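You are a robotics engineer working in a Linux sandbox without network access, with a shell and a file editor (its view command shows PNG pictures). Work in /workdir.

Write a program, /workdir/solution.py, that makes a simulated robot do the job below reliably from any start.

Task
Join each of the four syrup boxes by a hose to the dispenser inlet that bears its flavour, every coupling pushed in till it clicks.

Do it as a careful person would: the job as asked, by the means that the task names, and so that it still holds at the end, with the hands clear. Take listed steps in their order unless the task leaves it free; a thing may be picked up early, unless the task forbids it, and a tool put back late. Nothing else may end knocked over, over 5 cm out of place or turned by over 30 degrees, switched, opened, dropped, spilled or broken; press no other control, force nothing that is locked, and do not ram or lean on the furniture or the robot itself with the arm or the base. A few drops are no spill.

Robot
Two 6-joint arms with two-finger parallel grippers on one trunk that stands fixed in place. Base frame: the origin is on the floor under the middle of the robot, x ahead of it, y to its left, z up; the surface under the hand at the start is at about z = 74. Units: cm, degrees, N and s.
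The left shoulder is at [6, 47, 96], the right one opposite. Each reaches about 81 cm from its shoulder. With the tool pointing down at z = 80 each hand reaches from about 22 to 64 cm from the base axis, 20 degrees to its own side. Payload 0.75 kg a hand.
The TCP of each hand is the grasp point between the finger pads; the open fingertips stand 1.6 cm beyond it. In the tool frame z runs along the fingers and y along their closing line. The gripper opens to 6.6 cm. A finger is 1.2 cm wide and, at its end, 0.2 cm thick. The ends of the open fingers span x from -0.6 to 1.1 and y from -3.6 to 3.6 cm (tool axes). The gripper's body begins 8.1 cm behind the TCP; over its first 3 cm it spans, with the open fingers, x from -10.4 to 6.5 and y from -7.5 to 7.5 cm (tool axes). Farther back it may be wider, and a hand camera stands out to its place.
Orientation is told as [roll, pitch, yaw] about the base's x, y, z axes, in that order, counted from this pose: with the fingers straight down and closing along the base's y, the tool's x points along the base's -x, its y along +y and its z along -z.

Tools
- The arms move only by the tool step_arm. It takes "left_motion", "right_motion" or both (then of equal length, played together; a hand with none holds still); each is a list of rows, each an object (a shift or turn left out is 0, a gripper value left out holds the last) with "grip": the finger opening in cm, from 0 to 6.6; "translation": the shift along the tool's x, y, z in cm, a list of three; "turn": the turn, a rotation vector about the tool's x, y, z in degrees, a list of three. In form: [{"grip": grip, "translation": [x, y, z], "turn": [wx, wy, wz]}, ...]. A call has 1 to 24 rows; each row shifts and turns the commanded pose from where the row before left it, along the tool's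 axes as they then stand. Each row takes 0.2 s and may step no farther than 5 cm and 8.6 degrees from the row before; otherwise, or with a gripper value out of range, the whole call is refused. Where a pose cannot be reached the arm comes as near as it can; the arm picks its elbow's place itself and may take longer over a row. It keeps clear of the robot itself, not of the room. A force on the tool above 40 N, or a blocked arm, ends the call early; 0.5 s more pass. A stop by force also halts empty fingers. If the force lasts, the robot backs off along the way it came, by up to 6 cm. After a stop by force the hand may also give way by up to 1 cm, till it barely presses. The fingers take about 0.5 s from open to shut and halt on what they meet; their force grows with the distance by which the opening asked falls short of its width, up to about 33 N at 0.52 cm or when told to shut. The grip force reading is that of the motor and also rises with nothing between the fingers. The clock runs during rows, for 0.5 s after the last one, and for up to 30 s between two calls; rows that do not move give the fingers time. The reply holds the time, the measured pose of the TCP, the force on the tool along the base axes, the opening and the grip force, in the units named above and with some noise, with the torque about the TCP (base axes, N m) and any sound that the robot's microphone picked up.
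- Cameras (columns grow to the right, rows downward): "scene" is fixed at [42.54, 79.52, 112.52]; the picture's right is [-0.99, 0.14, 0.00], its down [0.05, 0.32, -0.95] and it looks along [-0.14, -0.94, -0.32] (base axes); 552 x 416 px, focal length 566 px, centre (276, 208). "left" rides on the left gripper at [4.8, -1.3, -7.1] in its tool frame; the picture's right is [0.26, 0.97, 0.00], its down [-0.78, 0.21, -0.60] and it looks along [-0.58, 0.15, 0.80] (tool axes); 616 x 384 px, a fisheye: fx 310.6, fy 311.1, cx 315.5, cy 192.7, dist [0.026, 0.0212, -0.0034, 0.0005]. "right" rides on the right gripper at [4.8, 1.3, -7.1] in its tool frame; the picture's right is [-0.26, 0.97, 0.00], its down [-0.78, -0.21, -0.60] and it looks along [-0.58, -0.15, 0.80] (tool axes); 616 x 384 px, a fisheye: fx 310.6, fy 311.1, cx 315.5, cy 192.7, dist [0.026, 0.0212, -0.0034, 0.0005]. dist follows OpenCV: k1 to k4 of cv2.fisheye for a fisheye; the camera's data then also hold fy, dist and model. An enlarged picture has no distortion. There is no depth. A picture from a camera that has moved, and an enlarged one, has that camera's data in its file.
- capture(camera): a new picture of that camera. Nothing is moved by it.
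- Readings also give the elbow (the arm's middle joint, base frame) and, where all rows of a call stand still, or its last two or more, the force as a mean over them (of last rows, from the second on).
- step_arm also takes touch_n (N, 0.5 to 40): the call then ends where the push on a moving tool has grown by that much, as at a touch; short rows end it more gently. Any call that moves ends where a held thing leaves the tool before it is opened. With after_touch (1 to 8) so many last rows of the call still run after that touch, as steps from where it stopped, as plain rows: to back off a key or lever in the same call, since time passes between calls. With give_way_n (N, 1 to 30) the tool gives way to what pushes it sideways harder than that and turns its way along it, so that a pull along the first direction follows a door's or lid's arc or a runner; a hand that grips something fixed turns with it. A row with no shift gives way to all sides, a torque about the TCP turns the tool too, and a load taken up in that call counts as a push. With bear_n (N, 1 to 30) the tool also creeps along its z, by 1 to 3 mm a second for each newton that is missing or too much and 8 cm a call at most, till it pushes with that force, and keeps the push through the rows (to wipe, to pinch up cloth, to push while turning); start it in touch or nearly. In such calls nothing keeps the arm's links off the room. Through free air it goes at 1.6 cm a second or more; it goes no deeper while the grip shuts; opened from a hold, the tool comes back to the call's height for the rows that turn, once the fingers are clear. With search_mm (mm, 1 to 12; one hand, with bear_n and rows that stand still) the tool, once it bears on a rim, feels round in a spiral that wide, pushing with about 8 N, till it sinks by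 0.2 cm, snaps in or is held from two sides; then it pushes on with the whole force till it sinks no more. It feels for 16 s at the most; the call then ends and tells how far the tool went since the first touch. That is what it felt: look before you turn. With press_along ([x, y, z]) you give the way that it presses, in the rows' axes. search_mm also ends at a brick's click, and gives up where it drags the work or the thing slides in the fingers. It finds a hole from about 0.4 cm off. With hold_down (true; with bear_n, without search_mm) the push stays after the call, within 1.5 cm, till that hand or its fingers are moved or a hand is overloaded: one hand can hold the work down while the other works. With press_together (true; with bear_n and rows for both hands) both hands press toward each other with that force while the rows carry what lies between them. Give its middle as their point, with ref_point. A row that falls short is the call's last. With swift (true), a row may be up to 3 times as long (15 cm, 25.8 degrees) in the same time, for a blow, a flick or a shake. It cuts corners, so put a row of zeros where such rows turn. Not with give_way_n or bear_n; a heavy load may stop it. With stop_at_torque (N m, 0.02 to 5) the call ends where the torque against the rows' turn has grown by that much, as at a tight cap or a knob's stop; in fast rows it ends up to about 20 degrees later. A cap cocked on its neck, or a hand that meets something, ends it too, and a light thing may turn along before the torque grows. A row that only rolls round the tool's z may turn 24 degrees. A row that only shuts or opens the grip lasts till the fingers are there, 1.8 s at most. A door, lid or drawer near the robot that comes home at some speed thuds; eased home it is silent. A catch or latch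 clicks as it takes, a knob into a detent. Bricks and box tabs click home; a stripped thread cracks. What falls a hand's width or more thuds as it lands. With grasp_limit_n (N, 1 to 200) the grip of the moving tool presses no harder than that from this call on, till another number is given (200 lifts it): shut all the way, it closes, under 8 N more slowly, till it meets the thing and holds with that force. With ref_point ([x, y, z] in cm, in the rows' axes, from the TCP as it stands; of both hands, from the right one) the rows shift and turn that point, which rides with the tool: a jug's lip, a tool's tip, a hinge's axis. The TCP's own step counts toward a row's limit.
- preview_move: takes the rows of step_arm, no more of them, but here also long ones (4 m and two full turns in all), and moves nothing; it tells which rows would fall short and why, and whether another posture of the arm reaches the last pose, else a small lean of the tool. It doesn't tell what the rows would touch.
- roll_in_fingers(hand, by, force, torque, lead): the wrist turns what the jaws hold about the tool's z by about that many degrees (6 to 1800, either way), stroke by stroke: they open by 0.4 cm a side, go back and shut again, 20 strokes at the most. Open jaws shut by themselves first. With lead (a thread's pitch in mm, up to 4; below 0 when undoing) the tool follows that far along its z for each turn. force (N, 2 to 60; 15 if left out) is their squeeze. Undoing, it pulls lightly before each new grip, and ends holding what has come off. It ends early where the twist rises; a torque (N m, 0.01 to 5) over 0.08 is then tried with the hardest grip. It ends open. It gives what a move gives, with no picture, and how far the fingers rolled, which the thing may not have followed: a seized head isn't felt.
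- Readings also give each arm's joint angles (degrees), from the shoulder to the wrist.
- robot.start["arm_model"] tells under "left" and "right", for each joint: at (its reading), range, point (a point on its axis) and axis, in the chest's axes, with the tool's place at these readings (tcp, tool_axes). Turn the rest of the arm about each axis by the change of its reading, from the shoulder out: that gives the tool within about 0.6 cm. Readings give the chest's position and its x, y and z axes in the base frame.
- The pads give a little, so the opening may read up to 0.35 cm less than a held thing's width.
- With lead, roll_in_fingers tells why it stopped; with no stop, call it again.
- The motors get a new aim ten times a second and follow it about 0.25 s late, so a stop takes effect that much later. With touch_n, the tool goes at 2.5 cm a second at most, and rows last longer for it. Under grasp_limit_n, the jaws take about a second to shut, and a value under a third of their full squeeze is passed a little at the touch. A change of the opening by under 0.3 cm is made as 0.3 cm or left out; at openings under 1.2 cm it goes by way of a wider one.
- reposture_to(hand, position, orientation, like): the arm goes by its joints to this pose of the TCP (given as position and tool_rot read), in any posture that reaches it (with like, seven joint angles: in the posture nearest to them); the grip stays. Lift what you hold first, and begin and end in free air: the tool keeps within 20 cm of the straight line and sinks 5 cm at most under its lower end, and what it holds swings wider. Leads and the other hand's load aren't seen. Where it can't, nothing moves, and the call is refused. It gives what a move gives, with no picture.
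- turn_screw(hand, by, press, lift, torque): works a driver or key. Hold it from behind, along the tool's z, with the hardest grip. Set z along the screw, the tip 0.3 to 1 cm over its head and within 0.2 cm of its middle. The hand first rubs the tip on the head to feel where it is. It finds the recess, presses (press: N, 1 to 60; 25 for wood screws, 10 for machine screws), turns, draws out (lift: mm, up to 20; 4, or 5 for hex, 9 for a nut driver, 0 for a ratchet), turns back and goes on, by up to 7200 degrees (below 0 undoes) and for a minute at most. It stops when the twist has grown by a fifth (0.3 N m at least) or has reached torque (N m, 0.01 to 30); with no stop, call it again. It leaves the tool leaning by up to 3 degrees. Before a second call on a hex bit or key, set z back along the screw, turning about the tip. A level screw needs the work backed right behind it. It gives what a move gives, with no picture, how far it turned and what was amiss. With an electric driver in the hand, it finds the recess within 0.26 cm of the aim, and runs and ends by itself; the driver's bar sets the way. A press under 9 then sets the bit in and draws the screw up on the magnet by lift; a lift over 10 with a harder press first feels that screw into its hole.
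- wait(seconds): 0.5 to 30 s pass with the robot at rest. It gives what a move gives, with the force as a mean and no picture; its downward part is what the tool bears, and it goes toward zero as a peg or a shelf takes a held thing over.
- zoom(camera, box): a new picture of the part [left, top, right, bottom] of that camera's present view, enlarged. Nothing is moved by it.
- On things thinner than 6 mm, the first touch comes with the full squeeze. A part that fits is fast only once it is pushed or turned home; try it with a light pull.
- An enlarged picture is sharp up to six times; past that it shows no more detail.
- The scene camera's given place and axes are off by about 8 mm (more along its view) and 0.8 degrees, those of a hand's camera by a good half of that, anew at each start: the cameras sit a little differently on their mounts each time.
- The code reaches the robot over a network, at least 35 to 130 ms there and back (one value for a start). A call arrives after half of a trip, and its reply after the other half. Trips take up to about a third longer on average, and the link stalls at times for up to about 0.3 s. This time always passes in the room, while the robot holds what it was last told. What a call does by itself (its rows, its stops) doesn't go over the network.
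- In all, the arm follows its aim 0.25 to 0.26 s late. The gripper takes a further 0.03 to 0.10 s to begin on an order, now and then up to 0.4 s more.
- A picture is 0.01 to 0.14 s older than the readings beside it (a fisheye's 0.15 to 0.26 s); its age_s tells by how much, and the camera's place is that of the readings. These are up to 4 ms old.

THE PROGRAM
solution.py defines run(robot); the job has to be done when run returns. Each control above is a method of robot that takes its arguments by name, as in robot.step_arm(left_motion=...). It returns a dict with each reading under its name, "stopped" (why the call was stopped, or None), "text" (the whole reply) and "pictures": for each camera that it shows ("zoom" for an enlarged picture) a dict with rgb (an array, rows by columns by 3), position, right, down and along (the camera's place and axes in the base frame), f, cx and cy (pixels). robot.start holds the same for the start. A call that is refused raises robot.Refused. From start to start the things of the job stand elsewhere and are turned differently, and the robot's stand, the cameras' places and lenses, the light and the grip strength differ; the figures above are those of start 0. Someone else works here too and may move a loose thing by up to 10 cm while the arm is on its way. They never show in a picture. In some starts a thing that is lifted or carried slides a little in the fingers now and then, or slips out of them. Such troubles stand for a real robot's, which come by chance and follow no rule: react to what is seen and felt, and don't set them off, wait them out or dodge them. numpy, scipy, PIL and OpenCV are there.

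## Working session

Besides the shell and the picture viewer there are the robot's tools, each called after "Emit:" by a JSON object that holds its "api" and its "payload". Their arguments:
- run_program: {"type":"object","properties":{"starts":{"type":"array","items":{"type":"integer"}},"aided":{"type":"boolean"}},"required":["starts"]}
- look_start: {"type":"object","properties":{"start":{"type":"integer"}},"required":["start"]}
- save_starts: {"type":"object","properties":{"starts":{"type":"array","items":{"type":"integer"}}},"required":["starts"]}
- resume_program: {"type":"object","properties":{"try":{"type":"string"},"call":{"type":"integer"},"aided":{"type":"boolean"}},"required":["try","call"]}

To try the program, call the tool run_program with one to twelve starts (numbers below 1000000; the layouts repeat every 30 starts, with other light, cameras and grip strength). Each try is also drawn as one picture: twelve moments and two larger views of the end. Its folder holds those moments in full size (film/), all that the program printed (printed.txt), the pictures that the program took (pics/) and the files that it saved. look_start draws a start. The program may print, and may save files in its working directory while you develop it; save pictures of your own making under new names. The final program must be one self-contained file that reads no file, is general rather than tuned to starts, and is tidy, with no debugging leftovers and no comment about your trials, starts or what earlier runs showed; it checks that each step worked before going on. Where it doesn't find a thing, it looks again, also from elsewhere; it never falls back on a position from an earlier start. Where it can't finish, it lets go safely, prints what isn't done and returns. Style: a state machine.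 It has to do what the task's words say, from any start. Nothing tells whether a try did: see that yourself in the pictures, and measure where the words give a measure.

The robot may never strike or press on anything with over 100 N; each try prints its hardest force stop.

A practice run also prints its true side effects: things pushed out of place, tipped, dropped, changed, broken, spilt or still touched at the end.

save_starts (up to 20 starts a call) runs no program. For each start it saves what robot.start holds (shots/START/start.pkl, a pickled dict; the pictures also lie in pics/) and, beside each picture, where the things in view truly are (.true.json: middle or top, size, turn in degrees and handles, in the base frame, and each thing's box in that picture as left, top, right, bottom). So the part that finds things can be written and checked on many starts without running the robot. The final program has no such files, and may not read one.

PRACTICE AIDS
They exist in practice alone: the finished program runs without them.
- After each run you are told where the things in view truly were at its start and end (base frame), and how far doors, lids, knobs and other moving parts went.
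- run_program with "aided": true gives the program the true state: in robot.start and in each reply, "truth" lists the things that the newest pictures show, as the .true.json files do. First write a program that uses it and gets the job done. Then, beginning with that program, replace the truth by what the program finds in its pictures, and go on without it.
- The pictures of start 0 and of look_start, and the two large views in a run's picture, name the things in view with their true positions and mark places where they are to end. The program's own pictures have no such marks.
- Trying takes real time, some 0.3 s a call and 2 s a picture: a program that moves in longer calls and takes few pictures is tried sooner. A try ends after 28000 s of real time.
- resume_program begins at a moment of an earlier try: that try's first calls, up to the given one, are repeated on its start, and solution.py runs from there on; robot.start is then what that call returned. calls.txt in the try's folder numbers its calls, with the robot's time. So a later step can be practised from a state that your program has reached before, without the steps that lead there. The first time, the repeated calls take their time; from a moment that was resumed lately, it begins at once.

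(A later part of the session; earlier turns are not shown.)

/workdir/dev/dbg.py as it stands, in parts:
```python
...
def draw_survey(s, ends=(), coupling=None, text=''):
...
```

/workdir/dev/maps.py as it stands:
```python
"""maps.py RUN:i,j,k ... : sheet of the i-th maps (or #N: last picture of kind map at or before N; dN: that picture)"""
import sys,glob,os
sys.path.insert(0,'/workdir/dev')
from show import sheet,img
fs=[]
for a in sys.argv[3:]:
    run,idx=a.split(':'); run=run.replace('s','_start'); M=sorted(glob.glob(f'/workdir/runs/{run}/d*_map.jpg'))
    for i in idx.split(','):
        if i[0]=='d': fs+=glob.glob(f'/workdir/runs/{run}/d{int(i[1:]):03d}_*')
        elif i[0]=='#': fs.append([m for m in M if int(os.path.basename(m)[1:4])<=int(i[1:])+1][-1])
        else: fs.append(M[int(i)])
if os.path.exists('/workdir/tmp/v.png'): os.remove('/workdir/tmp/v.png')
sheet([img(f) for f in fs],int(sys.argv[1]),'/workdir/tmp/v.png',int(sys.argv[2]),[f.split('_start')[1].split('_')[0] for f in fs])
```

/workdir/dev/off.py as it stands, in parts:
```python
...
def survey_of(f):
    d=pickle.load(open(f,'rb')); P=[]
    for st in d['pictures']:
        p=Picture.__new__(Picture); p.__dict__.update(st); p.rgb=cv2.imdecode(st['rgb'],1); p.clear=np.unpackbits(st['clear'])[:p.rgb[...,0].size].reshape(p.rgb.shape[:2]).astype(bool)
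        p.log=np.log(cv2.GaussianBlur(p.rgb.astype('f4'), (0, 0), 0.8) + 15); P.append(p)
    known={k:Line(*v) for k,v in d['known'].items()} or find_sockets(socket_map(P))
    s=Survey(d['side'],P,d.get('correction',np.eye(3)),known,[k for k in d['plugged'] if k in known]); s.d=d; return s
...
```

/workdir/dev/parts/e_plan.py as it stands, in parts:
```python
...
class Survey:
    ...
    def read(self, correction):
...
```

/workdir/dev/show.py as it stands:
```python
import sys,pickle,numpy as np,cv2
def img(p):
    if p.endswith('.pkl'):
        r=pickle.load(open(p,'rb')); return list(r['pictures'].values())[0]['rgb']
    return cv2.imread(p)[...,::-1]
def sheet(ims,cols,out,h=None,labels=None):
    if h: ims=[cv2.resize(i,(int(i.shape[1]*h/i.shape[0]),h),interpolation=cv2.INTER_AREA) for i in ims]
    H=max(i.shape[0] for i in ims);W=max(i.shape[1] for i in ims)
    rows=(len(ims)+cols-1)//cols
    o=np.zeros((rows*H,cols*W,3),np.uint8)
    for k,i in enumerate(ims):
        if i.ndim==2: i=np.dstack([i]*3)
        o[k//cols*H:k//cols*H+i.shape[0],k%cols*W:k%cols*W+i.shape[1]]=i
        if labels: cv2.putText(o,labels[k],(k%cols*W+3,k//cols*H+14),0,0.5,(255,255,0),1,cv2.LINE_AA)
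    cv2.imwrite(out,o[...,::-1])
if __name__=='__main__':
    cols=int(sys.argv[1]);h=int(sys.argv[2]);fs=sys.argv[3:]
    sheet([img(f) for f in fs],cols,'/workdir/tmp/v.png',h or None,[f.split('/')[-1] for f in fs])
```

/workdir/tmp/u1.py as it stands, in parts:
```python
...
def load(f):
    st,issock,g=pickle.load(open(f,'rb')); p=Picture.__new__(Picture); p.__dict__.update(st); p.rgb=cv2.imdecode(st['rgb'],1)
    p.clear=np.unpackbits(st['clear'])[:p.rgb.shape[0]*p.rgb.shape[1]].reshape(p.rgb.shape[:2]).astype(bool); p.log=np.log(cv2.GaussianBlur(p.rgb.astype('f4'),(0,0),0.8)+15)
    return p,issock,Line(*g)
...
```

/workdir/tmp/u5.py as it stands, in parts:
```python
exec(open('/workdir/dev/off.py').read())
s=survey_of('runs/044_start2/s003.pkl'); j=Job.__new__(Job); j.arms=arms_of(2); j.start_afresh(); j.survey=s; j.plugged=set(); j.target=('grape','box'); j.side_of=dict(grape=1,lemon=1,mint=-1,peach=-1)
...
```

View /workdir/tmp/v.png

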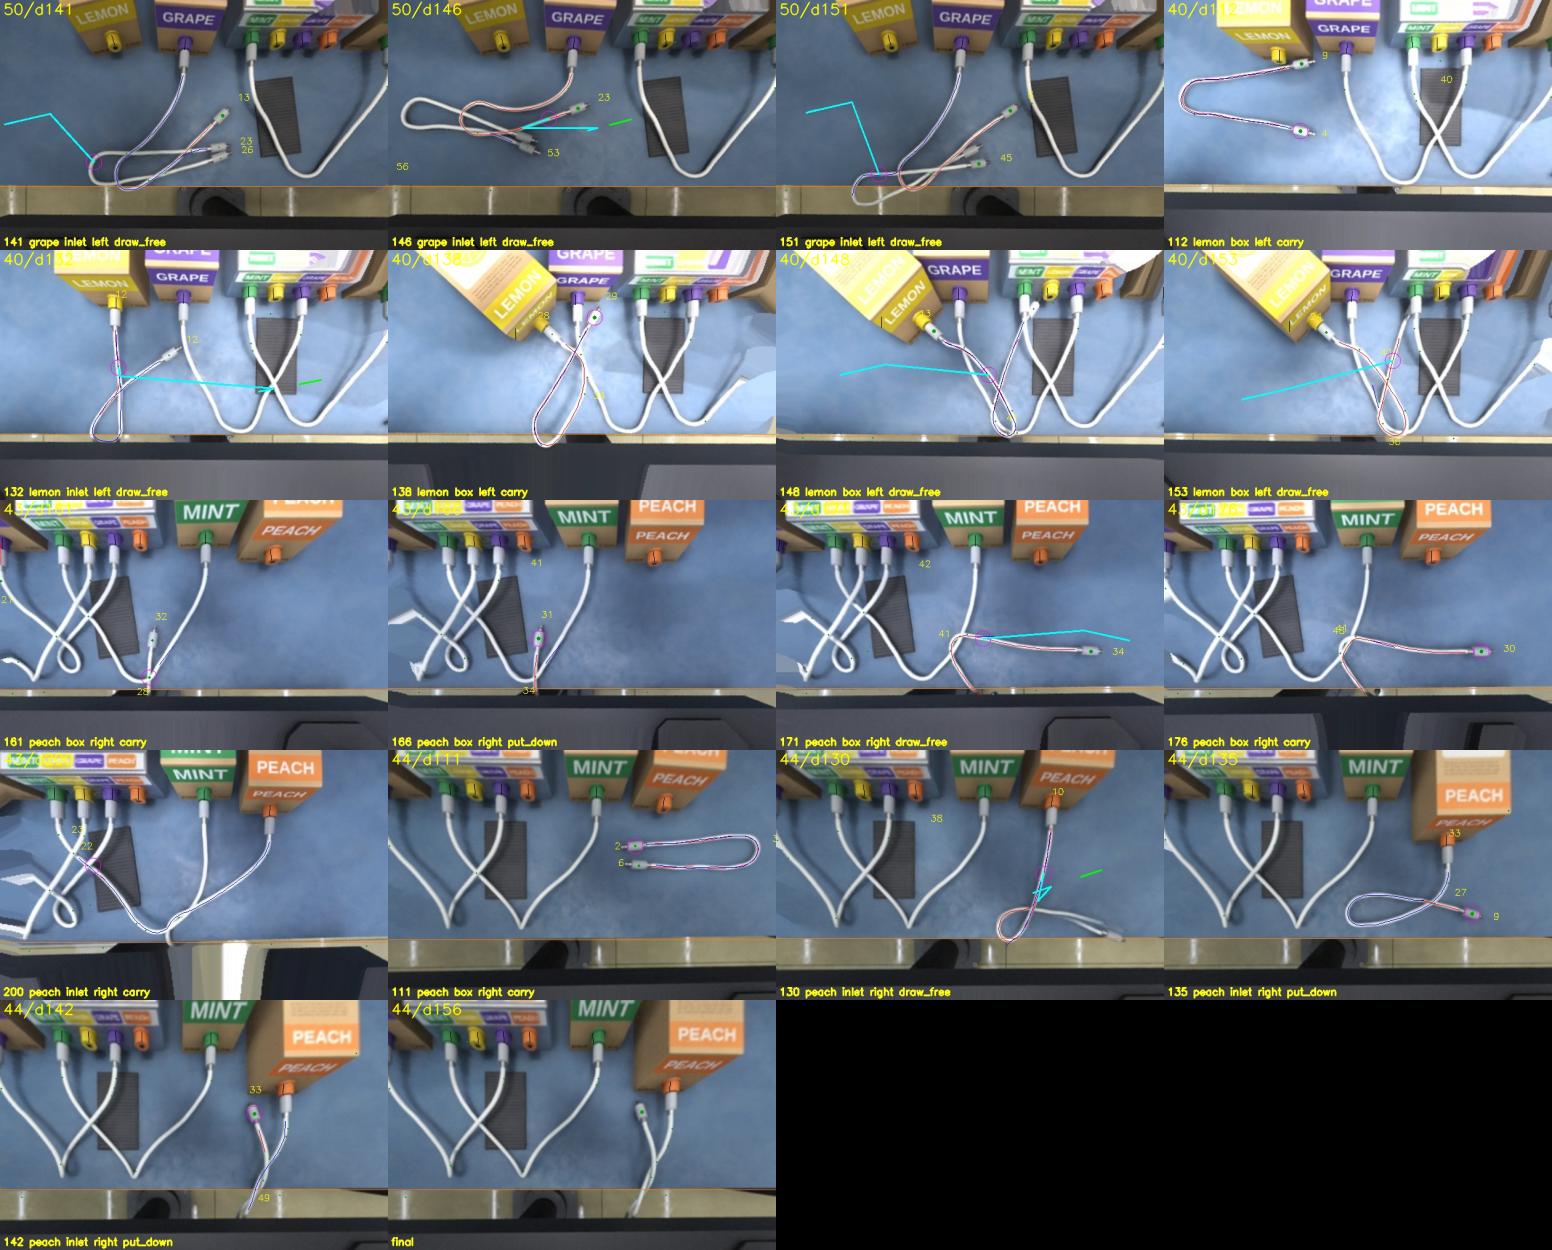

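```bash
cd /workdir; export OMP_NUM_THREADS=1 OPENBLAS_NUM_THREADS=1; python3 dev/maps.py 5 200 048s43:#28,#33,#75,#80,#88 048s44:#3,#8,#30,#71,#76 048s46:#3,#8,#13,#53,#58,#63,#94,#99,#104,#109 048s52:#3,#8,#13,#60,#70 048s40:#3,#8,#35,#76,#86
```

```text
(no output)
```

View /workdir/tmp/v.png

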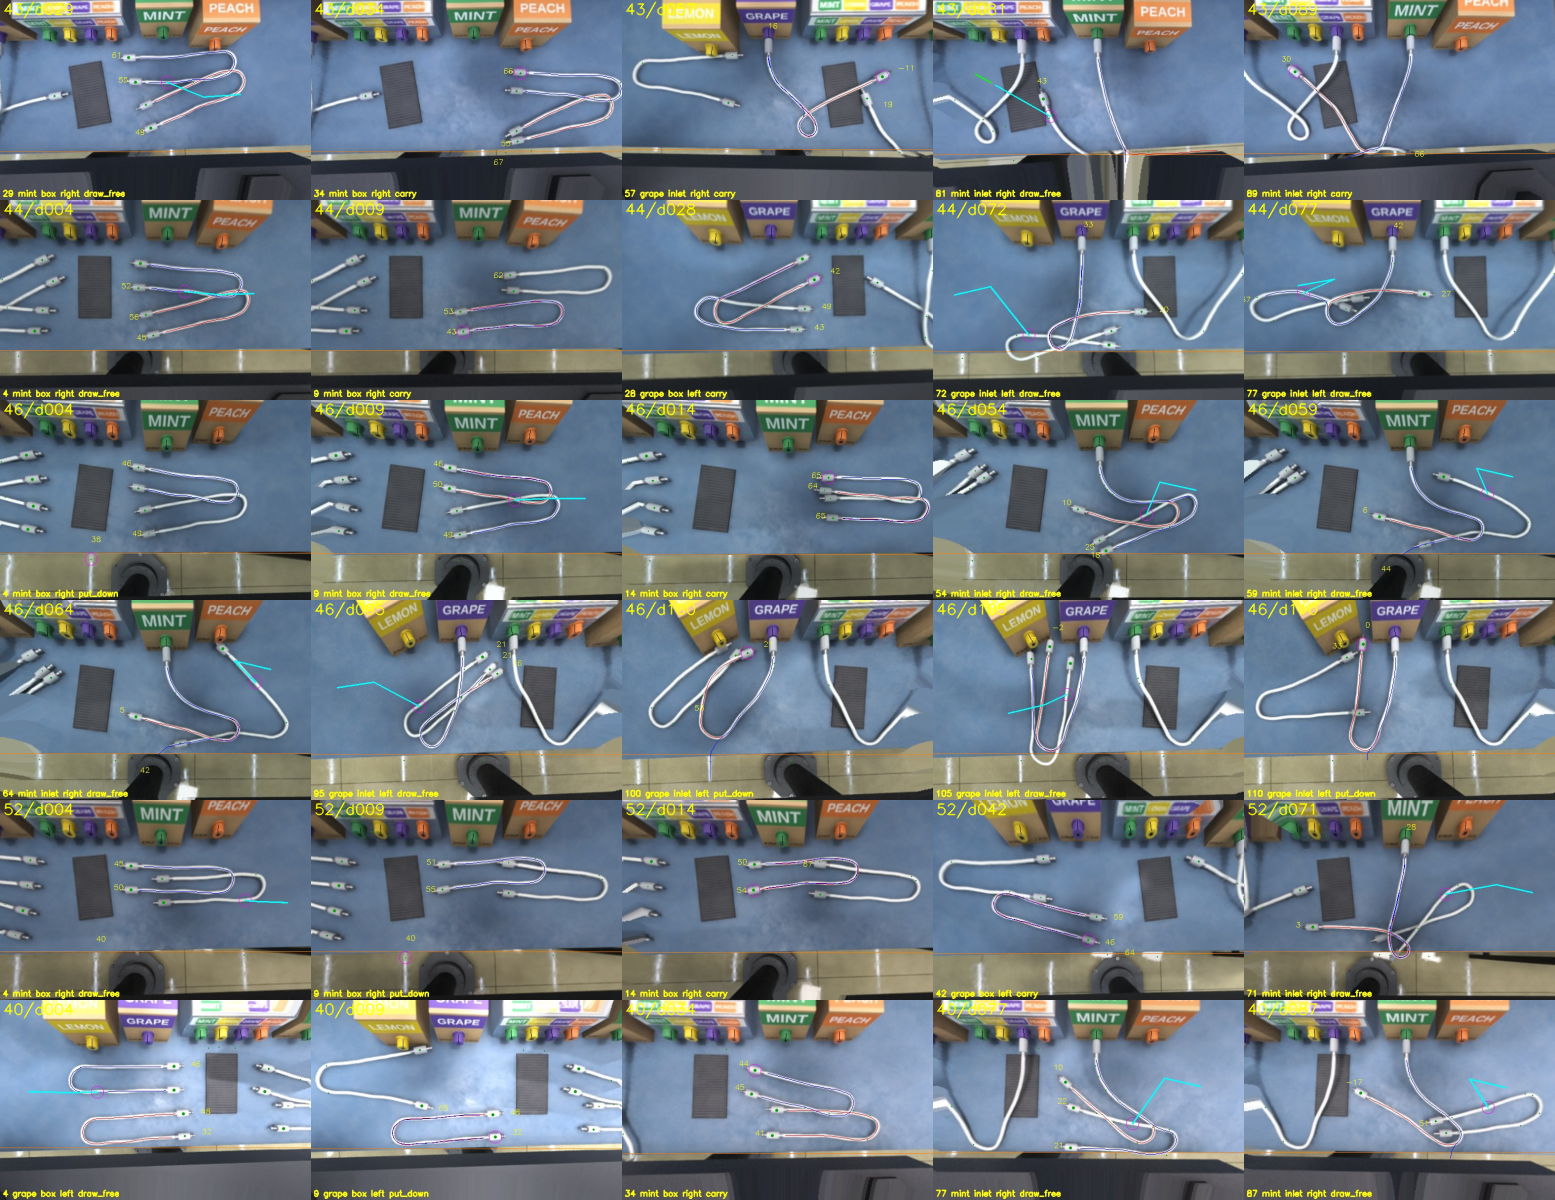

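```bash
cd /workdir; cat tmp/lay2.py; ls shots | tr '\n' ' '; ls shots/13 shots/13/pics; python3 - <<'E'
import json,glob
t=json.load(open(glob.glob('/workdir/shots/13/pics/*scene*.true.json')[0]))
th=t if isinstance(t,list) else t.get('things')
for x in th:
    if x['name']=='syrup hose': print(x); break
E
```

```text
exec(open('/workdir/dev/hs.py').read())
tiles=[]
for s in range(30):
    S,H=layout(s); mid=middle_of_inlets(S); xf,yd=mid[:2]
    im=np.full((150,440,3),255,'u1'); px=lambda p:np.int32(np.stack([220-(np.asarray(p)[...,1]-yd)*3.6,25+(xf-np.asarray(p)[...,0])*3.6],-1))
    cv2.line(im,px([xf-29,yd-70]),px([xf-29,yd+70]),(0,140,255),1)
    for side in (1,-1):
        for k,(a,b,bend) in enumerate(H[side]):
            n=unit((a-b)*LEVEL)*2.6; u=unit(((a+b)/2-bend)*LEVEL)*2.6
            cv2.polylines(im,[px([a,bend+n+u,bend+.7*n+.3*u,bend,bend-.7*n+.3*u,bend-n+u,b])],False,[(0,0,200),(200,0,0)][k],2)
            for c in (a,b): cv2.circle(im,px(c),4,(0,0,0),-1)
    for l in S.values(): cv2.circle(im,px(l.origin),4,(0,150,0),-1)
    cv2.putText(im,f'{s} xf{xf:.0f} yd{yd:.0f}',(3,14),0,.5,(200,0,0),1); cv2.rectangle(im,(0,0),(439,149),(180,180,180)); tiles.append(im)
cv2.imwrite('tmp/v.png',np.vstack([np.hstack(tiles[i:i+5]) for i in range(0,30,5)]))
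0 1 10 11 12 13 14 15 16 17 18 19 2 20 21 22 23 24 25 26 27 28 29 3 4 5 6 7 8 9 shots/13:
pics
start.pkl

shots/13/pics:
000_left.json
000_left.png
000_left.true.json
000_right.json
000_right.png
000_right.true.json
000_scene.json
000_scene.png
000_scene.true.json
{'name': 'syrup hose', 'centre': [26.3, 17.8, 74.5], 'corners': [[23.2, 28.5, 74.4], [23.8, 4.5, 74.9], [30.2, 4.8, 74.9], [28.3, 28.6, 74.4]], 'top_z': 74.9, 'box': [194, 197, 255, 239]}
```

```bash
cd /workdir; python3 - <<'E'
import json,glob,numpy as np
for s in range(30):
    H={}
    for f in glob.glob(f'/workdir/shots/{s}/pics/*.true.json'):
        t=json.load(open(f)); th=t if isinstance(t,list) else t.get('things')
        for x in th:
            if x['name']=='syrup hose': H[tuple(x['centre'])]=x['top_z']
    yd=np.mean([c[1] for c in H])
    out=[]
    for side in (1,-1):
        hs=sorted((c[0],z) for c,z in H.items() if side*(c[1]-yd)>0)
        if max(z for _,z in hs)>75.0: out.append(('L' if side>0 else 'R')+' '+' '.join(f'x{x:.0f}:{z}' for x,z in hs))
    if out: print(s,out)
E
python3 tmp/lay2.py
```

```text
1 ['R x30:75.3 x38:74.9']
2 ['L x22:75.2 x42:74.9']
3 ['L x31:76.0 x38:76.4', 'R x46:74.9 x52:82.2']
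4 ['L x37:75.3 x43:75.3']
6 ['L x26:74.9 x43:75.3', 'R x34:74.9 x44:75.7']
9 ['R x38:75.2 x41:75.2']
10 ['R x25:75.4 x33:75.2']
12 ['R x37:74.9 x44:75.3']
13 ['R x33:75.2 x40:75.4']
14 ['L x33:75.4 x38:74.9', 'R x34:75.3 x42:74.9']
16 ['L x41:75.2 x47:75.2', 'R x39:75.3 x46:75.2']
19 ['L x31:74.9 x40:75.3']
20 ['L x30:75.5 x32:75.2']
21 ['R x36:75.2 x42:75.3']
22 ['R x44:75.3 x47:74.9']
23 ['R x37:75.3 x39:75.6']
27 ['L x37:75.2 x45:75.4']
```

View /workdir/tmp/v.png

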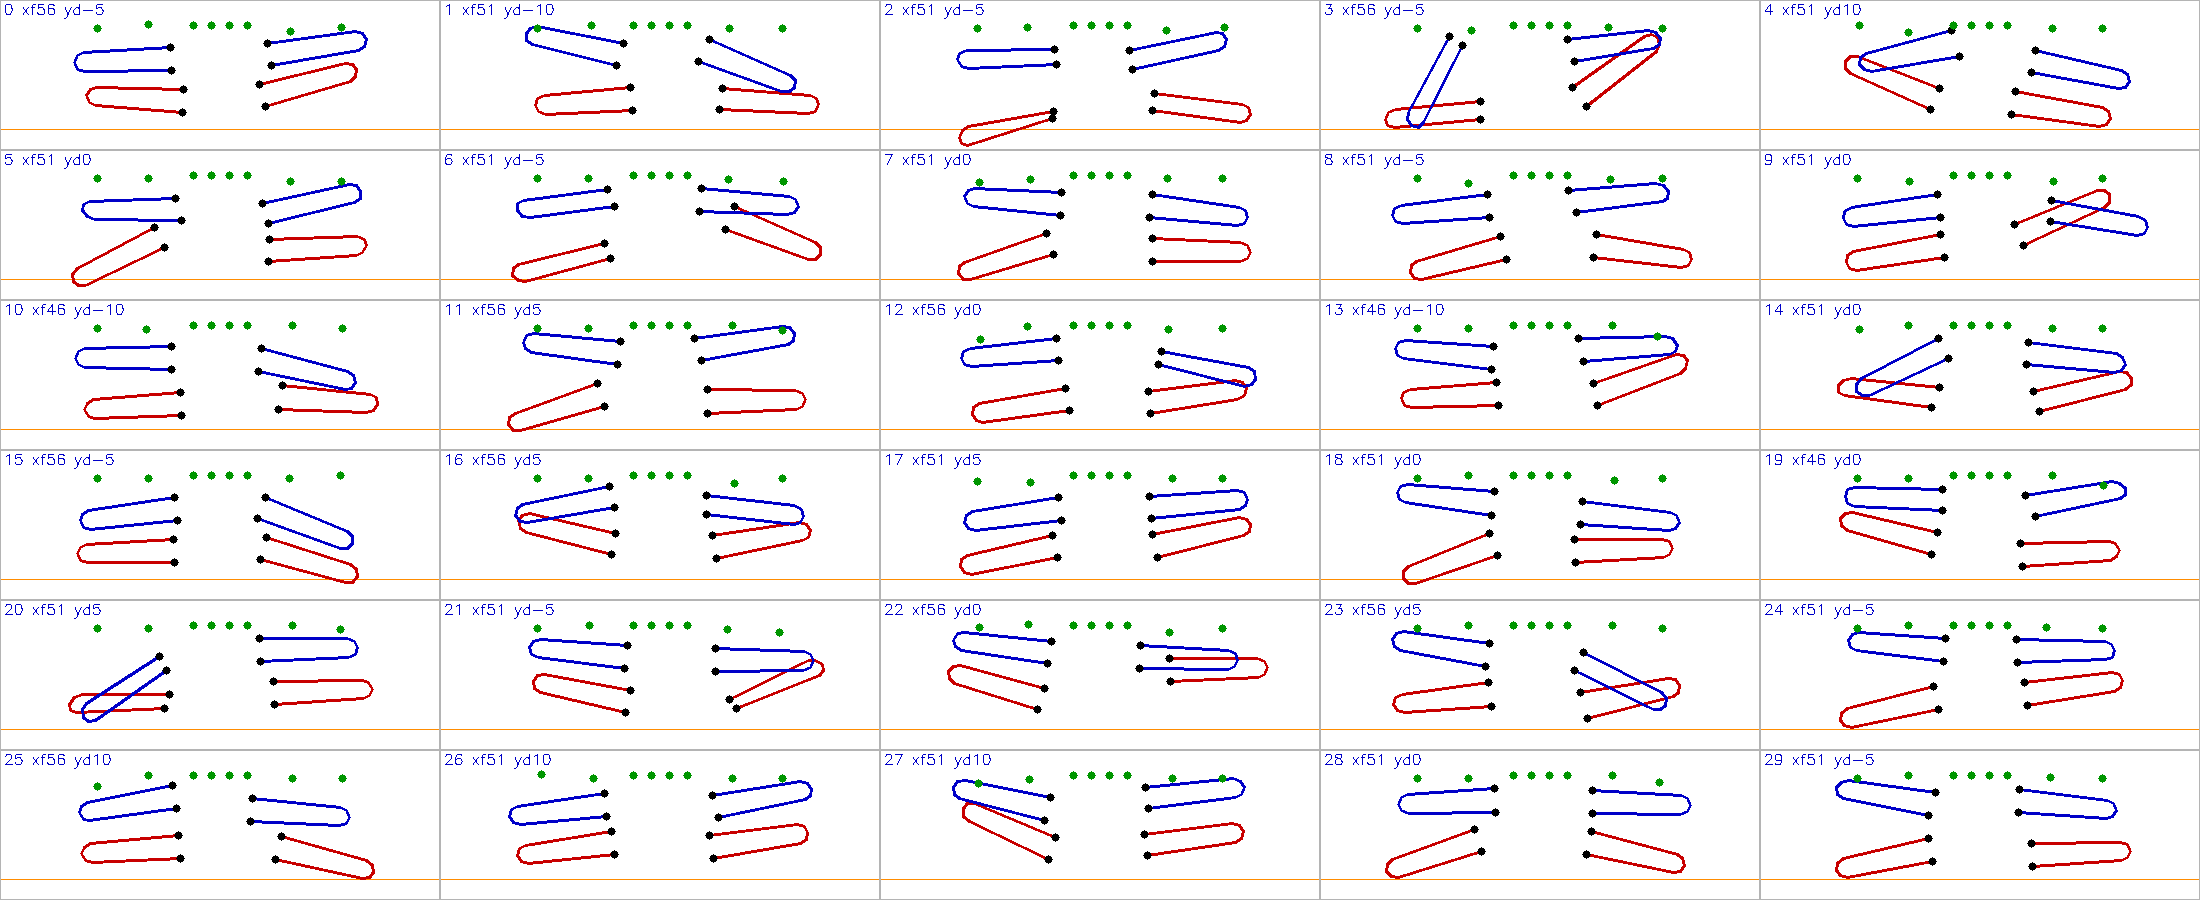

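```bash
cd /workdir; cat dev/off.py; sed -n 80,140p dev/dbg.py; ls runs/048_start46 | grep -v jpg | head; sed -n '/#2[0-9]$/p;/#[3-6][0-9]$/p' runs/048_start50/log.txt | grep -E "straight|stroke|socket|SETB|^\[" | cut -c1-130 | head -90
```

```text
import glob,json,os,sys,pickle,types,time
exec(''.join(open(f).read() for f in sorted(glob.glob('/workdir/dev/parts/*.py'))))
_d=open('/workdir/dev/dbg.py').read()
exec(_d.split('_locate, _refine')[0]); exec('def truth_marks'+_d.split('def truth_marks')[1].split('_truths = []')[0])
note=lambda *a: print(*[fmt(x) for x in a])
def keep(what,*a):
    if what=='ends': _kept['ends']=a[1]
sys.path.insert(0,'/workdir/dev')
from show import sheet
def load(f):
    d=json.load(open(f.replace('.png','.json'))); d['rgb']=cv2.imread(f)[...,::-1].copy(); return Picture(d)
def views_of(f, h):
    out=[]
    for v in pickle.load(open(f,'rb'))[h]:
        p=Picture(v['data']); pose=Pose(*v['pose']); p.eye-=pose.axes@v['error']; p.leave_out(Fingers(v['opening']),pose); out.append(p)
    return out
def survey_of(f):
    d=pickle.load(open(f,'rb')); P=[]
    for st in d['pictures']:
        p=Picture.__new__(Picture); p.__dict__.update(st); p.rgb=cv2.imdecode(st['rgb'],1); p.clear=np.unpackbits(st['clear'])[:p.rgb[...,0].size].reshape(p.rgb.shape[:2]).astype(bool)
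        p.log=np.log(cv2.GaussianBlur(p.rgb.astype('f4'), (0, 0), 0.8) + 15); P.append(p)
    known={k:Line(*v) for k,v in d['known'].items()} or find_sockets(socket_map(P))
    s=Survey(d['side'],P,d.get('correction',np.eye(3)),known,[k for k in d['plugged'] if k in known]); s.d=d; return s
def arms_of(start):
    r=types.SimpleNamespace(start=pickle.load(open(f'/workdir/shots/{start%30}/start.pkl','rb')))
    return {1:Arm(r,'left'),-1:Arm(r,'right')}
def picture_of(st):
    p=Picture.__new__(Picture); p.__dict__.update(st); p.rgb=cv2.imdecode(st['rgb'],1); p.clear=np.unpackbits(st['clear'])[:p.rgb[...,0].size].reshape(p.rgb.shape[:2]).astype(bool)
    p.log=np.log(cv2.GaussianBlur(p.rgb.astype('f4'), (0, 0), 0.8) + 15); return p
            if 'coupling' in x['name'] and hose is not None and not any(np.linalg.norm(np.array(x['centre']) - o) < 0.6 for o in H[hose]): H[hose].append(np.array(x['centre']))
    return list(H.values())
def judge(j):
    H = _kept.get('truth')
    if not H or j.grasp.on_hose: return ''
    p = j.coupling.at(2.85); d, h, c = min(((np.linalg.norm((c - p)[:2]) + 3 * (c[2] > 77.5), i, k) for i, h in enumerate(H) for k, c in enumerate(h)))
    other = [o for k, o in enumerate(H[h]) if k != c]; low = [o for h in H for o in h if o[2] < 73]
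    good = (other and np.linalg.norm(other[0] - j.survey.plugged[j.anchor].at(2.85)) < 5) if j.anchor else not (other and other[0][2] > 77.9)
    return f'true {d:.1f} ' + ('' if good and d < 4.5 else 'WRONG ') + ('LOW' if low else '')
def keep(what, *a):
    if what == 'survey':
        pictures, j, side = a; _count[0] += 1; _kept.pop('ends', None); _kept['truth'] = true_hoses(_truths)
        state = [{**{k: v for k, v in p.__dict__.items() if k not in ('log', 'rgb', 'clear')}, 'rgb': cv2.imencode('.png', p.rgb)[1], 'clear': np.packbits(p.clear)} for p in pictures]
        pickle.dump(dict(pictures=state, known={k: tuple(v) for k, v in j.sockets.items()}, plugged=set(j.plugged), side=side, truth=_kept['truth'], correction=j.corrections[side],
                         target=j.target, hint=j.hint and (tuple(j.hint.place), j.hint.weight)), open(f's{_count[0]:03d}.pkl', 'wb'))
        note('  survey', f's{_count[0]:03d}')
    if what == 'ends': _kept['ends'] = a[1]
    if what == 'plan':
        j, arm = a; note('  judge', judge(j))
        im = draw_survey(j.survey, _kept.get('ends', ()), j.coupling, f'{_count[0] + 1} {j.target[0]} {j.target[1]} {arm.name} {j.after_pick.__name__}')
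        if j.grasp.on_hose:
            px = topdown(j.survey.map, k=1.5)[1]; t = j.tug; g = t.stretch.at(3.1); cv2.polylines(im, [px([g] + [p.position for p in t.way])], False, (0, 255, 255), 2); t.hint and cv2.line(im, px(t.hint.place.at(1)), px(t.hint.place.at(5.7)), (0, 255, 0), 2)
        save_img('map', im)
    if what == 'above':
        area, c, off = a; im, px = topdown(area, k=3); cv2.line(im, px(c.shifted(off).origin), px(c.shifted(off).at(5.7)), (255, 0, 0), 1); save_img('above', im)
    if what == 'final':
        j = a[0]; print('rounds', j.rounds, 'setbacks', j.attempt, 'plugged', len(j.plugged)); pairs = set()
        for side in (1, -1):
            try:
                j.survey_side(side); save_img('map', draw_survey(j.survey, text='final'))
                for h in _kept['truth']:
                    keys = [min(j.sockets, key=lambda k: np.linalg.norm(j.sockets[k].at(-1.4) - c)) if abs(c[2] - 78.2) < 0.25 else ('loose', '') for c in h]
                    if len(keys) == 2: pairs.add(' '.join(sorted(k[0][:2] + k[1][:1] for k in keys)))
            except Setback as e: note('final', e)
        note('PAIRS', sorted(pairs)); j.use(j.arms[1])

Job.MOST_ROUNDS = 32
_recover = Job.recover
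def _rec(self, *a):
    if self.attempt >= 10: self.rounds = 99
    return _recover(self, *a)
Job.recover = _rec
calls.txt
film
film.png
l006.pkl
l007.pkl
l038.pkl
l039.pkl
l119.pkl
l166.pkl
l186.pkl
  socket L([ 51.88 -15.67  78.  ] [ 1.   -0.02  0.  ]) 0.72 tip -1.35 0.77 [0.15 0.97] #22
  socket L([ 51.92 -15.67  77.96] [ 1.   -0.02  0.  ]) 0.78 tip -1.02 0.43 [-0.13  0.18] #25
  socket L([ 51.9  -15.63  78.  ] [ 1.   -0.02  0.  ]) 0.76 tip -0.52 0.09 [0.16 0.08] #28
   straight 3 -0.29 0.26 [-12.6  -6.2   3.1] #28
   straight 6 -0.28 0.28 [-17.   -6.5   3.4] #28
   straight 9 -0.29 0.30 [-16.3  -2.9   3.1] #28
   straight 12 -0.19 0.35 [-18.3  -2.1   2.3] #28
   straight 15 -0.16 0.37 [-17.3   0.3   1.4] #28
   straight 18 -0.16 0.38 [-19.    2.8   1.7] #28
  socket L([ 51.97 -15.5   77.95] [ 1.   -0.02  0.  ]) 0.79 tip -0.22 0.24 [ 0.36 -0.22] #31
  socket L([ 52.03 -15.65  77.98] [ 1.   -0.02  0.  ]) 0.93 tip -2.97 0.35 [ 0.14 -0.94] #34
  socket L([ 52.07 -15.6   78.01] [ 1.   -0.02  0.  ]) 0.81 tip -1.72 0.41 [-0.05  0.27] #37
  socket L([ 52.04 -15.64  77.96] [ 1.   -0.02  0.  ]) 0.70 tip -0.83 0.86 [0.13 0.87] #41
  socket L([ 51.96 -15.61  77.99] [ 1.   -0.02  0.  ]) 0.80 tip -0.54 0.09 [-0.26 -0.02] #44
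   straight 3 -0.22 0.26 [-7.7 -1.2  0.5] #44
   straight 6 -0.22 0.26 [-14.8  -5.2  -0.1] #44
   straight 9 -0.21 0.28 [-16.4  -2.4   1.7] #44
   straight 12 -0.20 0.29 [-19.   -1.5   0.7] #44
   straight 15 -0.20 0.30 [-23.5  -3.4   0.9] #44
   straight 18 -0.20 0.30 [-25.3  -2.7   0.8] #44
  socket L([ 52.   -15.51  77.94] [ 1.   -0.02  0.  ]) 0.82 tip -0.24 0.21 [ 0.99 -0.31] #47
  socket L([ 52.05 -15.64  77.98] [ 1.   -0.02  0.01]) 0.90 tip -2.92 0.53 [-0.07 -0.68] #50
  socket L([ 51.98 -15.63  78.01] [ 1.   -0.02  0.  ]) 0.81 tip -1.49 0.46 [0.12 0.48] #53
  socket L([ 52.02 -15.64  77.98] [ 1.   -0.02  0.  ]) 0.66 tip -1.00 0.85 [0.21 0.97] #57
  socket L([ 51.96 -15.6   77.97] [ 1.   -0.02  0.  ]) 0.77 tip -0.38 0.09 [-0.15 -0.22] #60
   straight 3 -0.24 0.16 [-8.9 -3.8  0.7] #60
   straight 6 -0.23 0.18 [-12.7  -3.8   2.6] #60
   straight 9 -0.23 0.20 [-15.8  -3.4   2.6] #60
   straight 12 -0.22 0.22 [-17.9  -1.1   0.8] #60
   straight 15 -0.22 0.23 [-20.9  -1.2   1.5] #60
   straight 18 -0.24 0.26 [-23.3  -0.9   1.8] #60
  socket L([ 51.98 -15.51  77.94] [ 1.   -0.02  0.  ]) 0.77 tip -0.25 0.18 [ 0.54 -0.41] #63
SETBACK press the coupling does not click #63
[193] put_down #63
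[206] release #63
[211] look #63
[221] choose #64
[221] go_to_coupling #65
[235] pick #67
SETBACK pick a finger has come down on something #68
[243] release #68
[247] look #68
[259] choose #69
```

```bash
cd /workdir; export OMP_NUM_THREADS=1 OPENBLAS_NUM_THREADS=1; python3 - <<'E'
import glob,re
ok=0;bad=[]
for f in sorted(glob.glob('/workdir/runs/04[3-8]_*/log.txt')):
    L=open(f).read().split('\n'); i=0
    while i<len(L):
        if 'straight 3 ' in L[i]:
            j=i; rows=[]
            while 'straight' in L[j]: rows.append(L[j].split()[2:4]); j+=1
            pre=re.search(r'tip (\S+) (\S+)',L[i-1]).groups()
            if float(rows[-1][0])>0.3: ok+=1
            else: bad.append((f.split('/')[-2],pre,rows[0],rows[-1]))
            i=j
        i+=1
print(ok,len(bad))
for b in bad: print(b)
E
cat > tmp/edge.py <<'E'
exec(open('/workdir/dev/off.py').read())
import collections
XF={}
tiles=[]
for f in sys.argv[1:]:
    r,n=f.split(':'); s=survey_of(f'/workdir/runs/{r.replace("s","_start")}/s{int(n):03d}.pkl'); print(f,round(s.edge,1),s.dispenser[0]-s.edge)
    cv2.imwrite(f'tmp/e{len(tiles)}.png',draw_survey(s)[...,::-1]); tiles.append(draw_survey(s)[...,::-1])
    colour = s.map.log - s.map.log[..., 1:2] * [1, 0.85, 1]
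    table = np.median(colour[np.abs(s.map.points[..., 0] - s.dispenser[0] + 12) < 8], 0)
    print(table, ((np.linalg.norm(colour - table, axis=2) < 0.15).mean(0)[:120:5]*10).round())
sheet(tiles,3,'tmp/v.png',330)
E
python3 tmp/edge.py 048s46:3 048s52:3 048s43:80
```

```text
262 6
('043_start14', ('-0.32', '0.09'), ['-0.08', '0.05'], ['-0.03', '0.13'])
('043_start14', ('-0.43', '0.08'), ['-0.06', '0.14'], ['0.00', '0.16'])
('044_start10', ('-0.19', '0.25'), ['-0.02', '0.41'], ['0.02', '0.35'])
('048_start50', ('-0.52', '0.09'), ['-0.29', '0.26'], ['-0.16', '0.38'])
('048_start50', ('-0.54', '0.09'), ['-0.22', '0.26'], ['-0.20', '0.30'])
('048_start50', ('-0.38', '0.09'), ['-0.24', '0.16'], ['-0.24', '0.26'])
048s46:3 27.5 29.299999999999997
[-0.2   0.73  0.17] [ 0.  0.  0.  0.  0.  0.  0.  0.  0.  0.  0.  0.  0. 10. 10. 10. 10. 10.  9.  8.  8.  8.  9.  9.]
048s52:3 26.9 28.9
[-0.15  0.72  0.17] [ 0.  0.  0.  0.  0.  0.  0.  0.  0.  0.  0.  0.  0.  4.  9. 10. 10.  9.  9. 10. 10. 10.  9.  9.]
048s43:80 16.4 29.7
[-0.19  0.75  0.22] [0. 0. 0. 0. 0. 0. 0. 0. 0. 0. 0. 1. 3. 5. 7. 9. 9. 9. 9. 9. 8. 8. 8. 8.]
```

View /workdir/tmp/v.png

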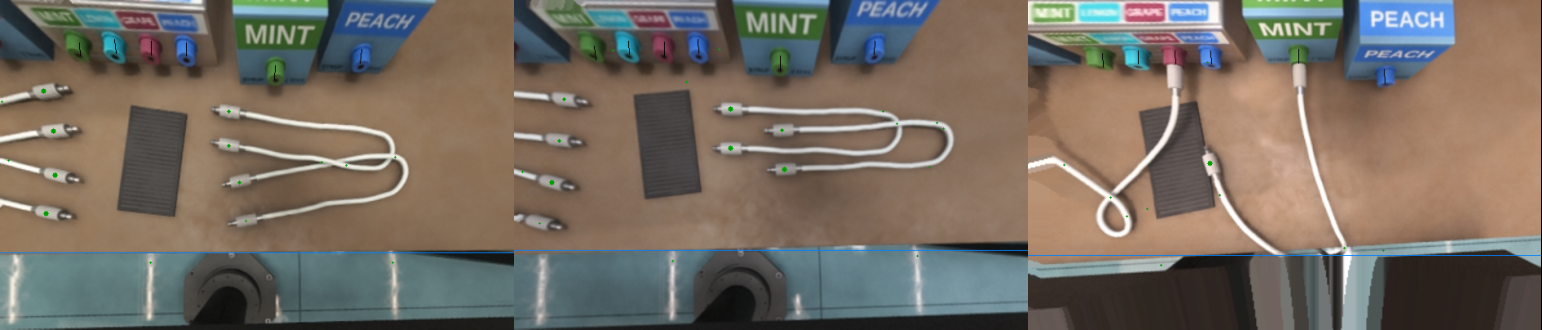

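```bash
cd /workdir; wc -l dev/parts/* solution.py; ls dev runs | head -100
```

```text
   117 dev/parts/a_head.py
   271 dev/parts/b_vision.py
   172 dev/parts/c_arm.py
   281 dev/parts/d_map.py
   474 dev/parts/e_plan.py
   317 dev/parts/f_hand.py
   307 dev/parts/g_job.py
  2060 solution.py
  3999 total
dev:
__pycache__
at.py
build.sh
cal0.py
dbg.py
ed.py
errs.py
ev.py
exp1.py
fit0.py
geo1.py
geo2.py
geo3.py
hs.py
kin.py
lg.sh
lib.py
maps.py
mkres.py
models0.py
off.py
pairs.py
parts
parts_027
parts_029
parts_030
parts_037
parts_038
parts_039
parts_044
parts_045
parts_047
res.py
seq.py
show.py
sim.py
sr.py
stiff.py
stiff2.py
stiff3.py
stiff4.py
sum.py
truecam.py
x1.py
x2.py

runs:
002_start1
004_start0
005_start0
006_start11
006_start15
006_start3
007_start0
008_start0
009_start0
010_start0
011_start19
012_start0
013_start19
014_start0
015_start0
016_start3
017_start0
018_start36
018_start5
019_start0
027_start0
027_start14
027_start22
027_start27
027_start3
027_start8
028_start0
029_start0
029_start1
029_start10
029_start11
029_start2
029_start3
029_start4
029_start5
029_start6
029_start7
029_start8
029_start9
030_start1
030_start10
030_start11
030_start13
030_start19
030_start2
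031_start10
032_start1
033_start10
034_start1
035_start1
036_start4
037_start10
```

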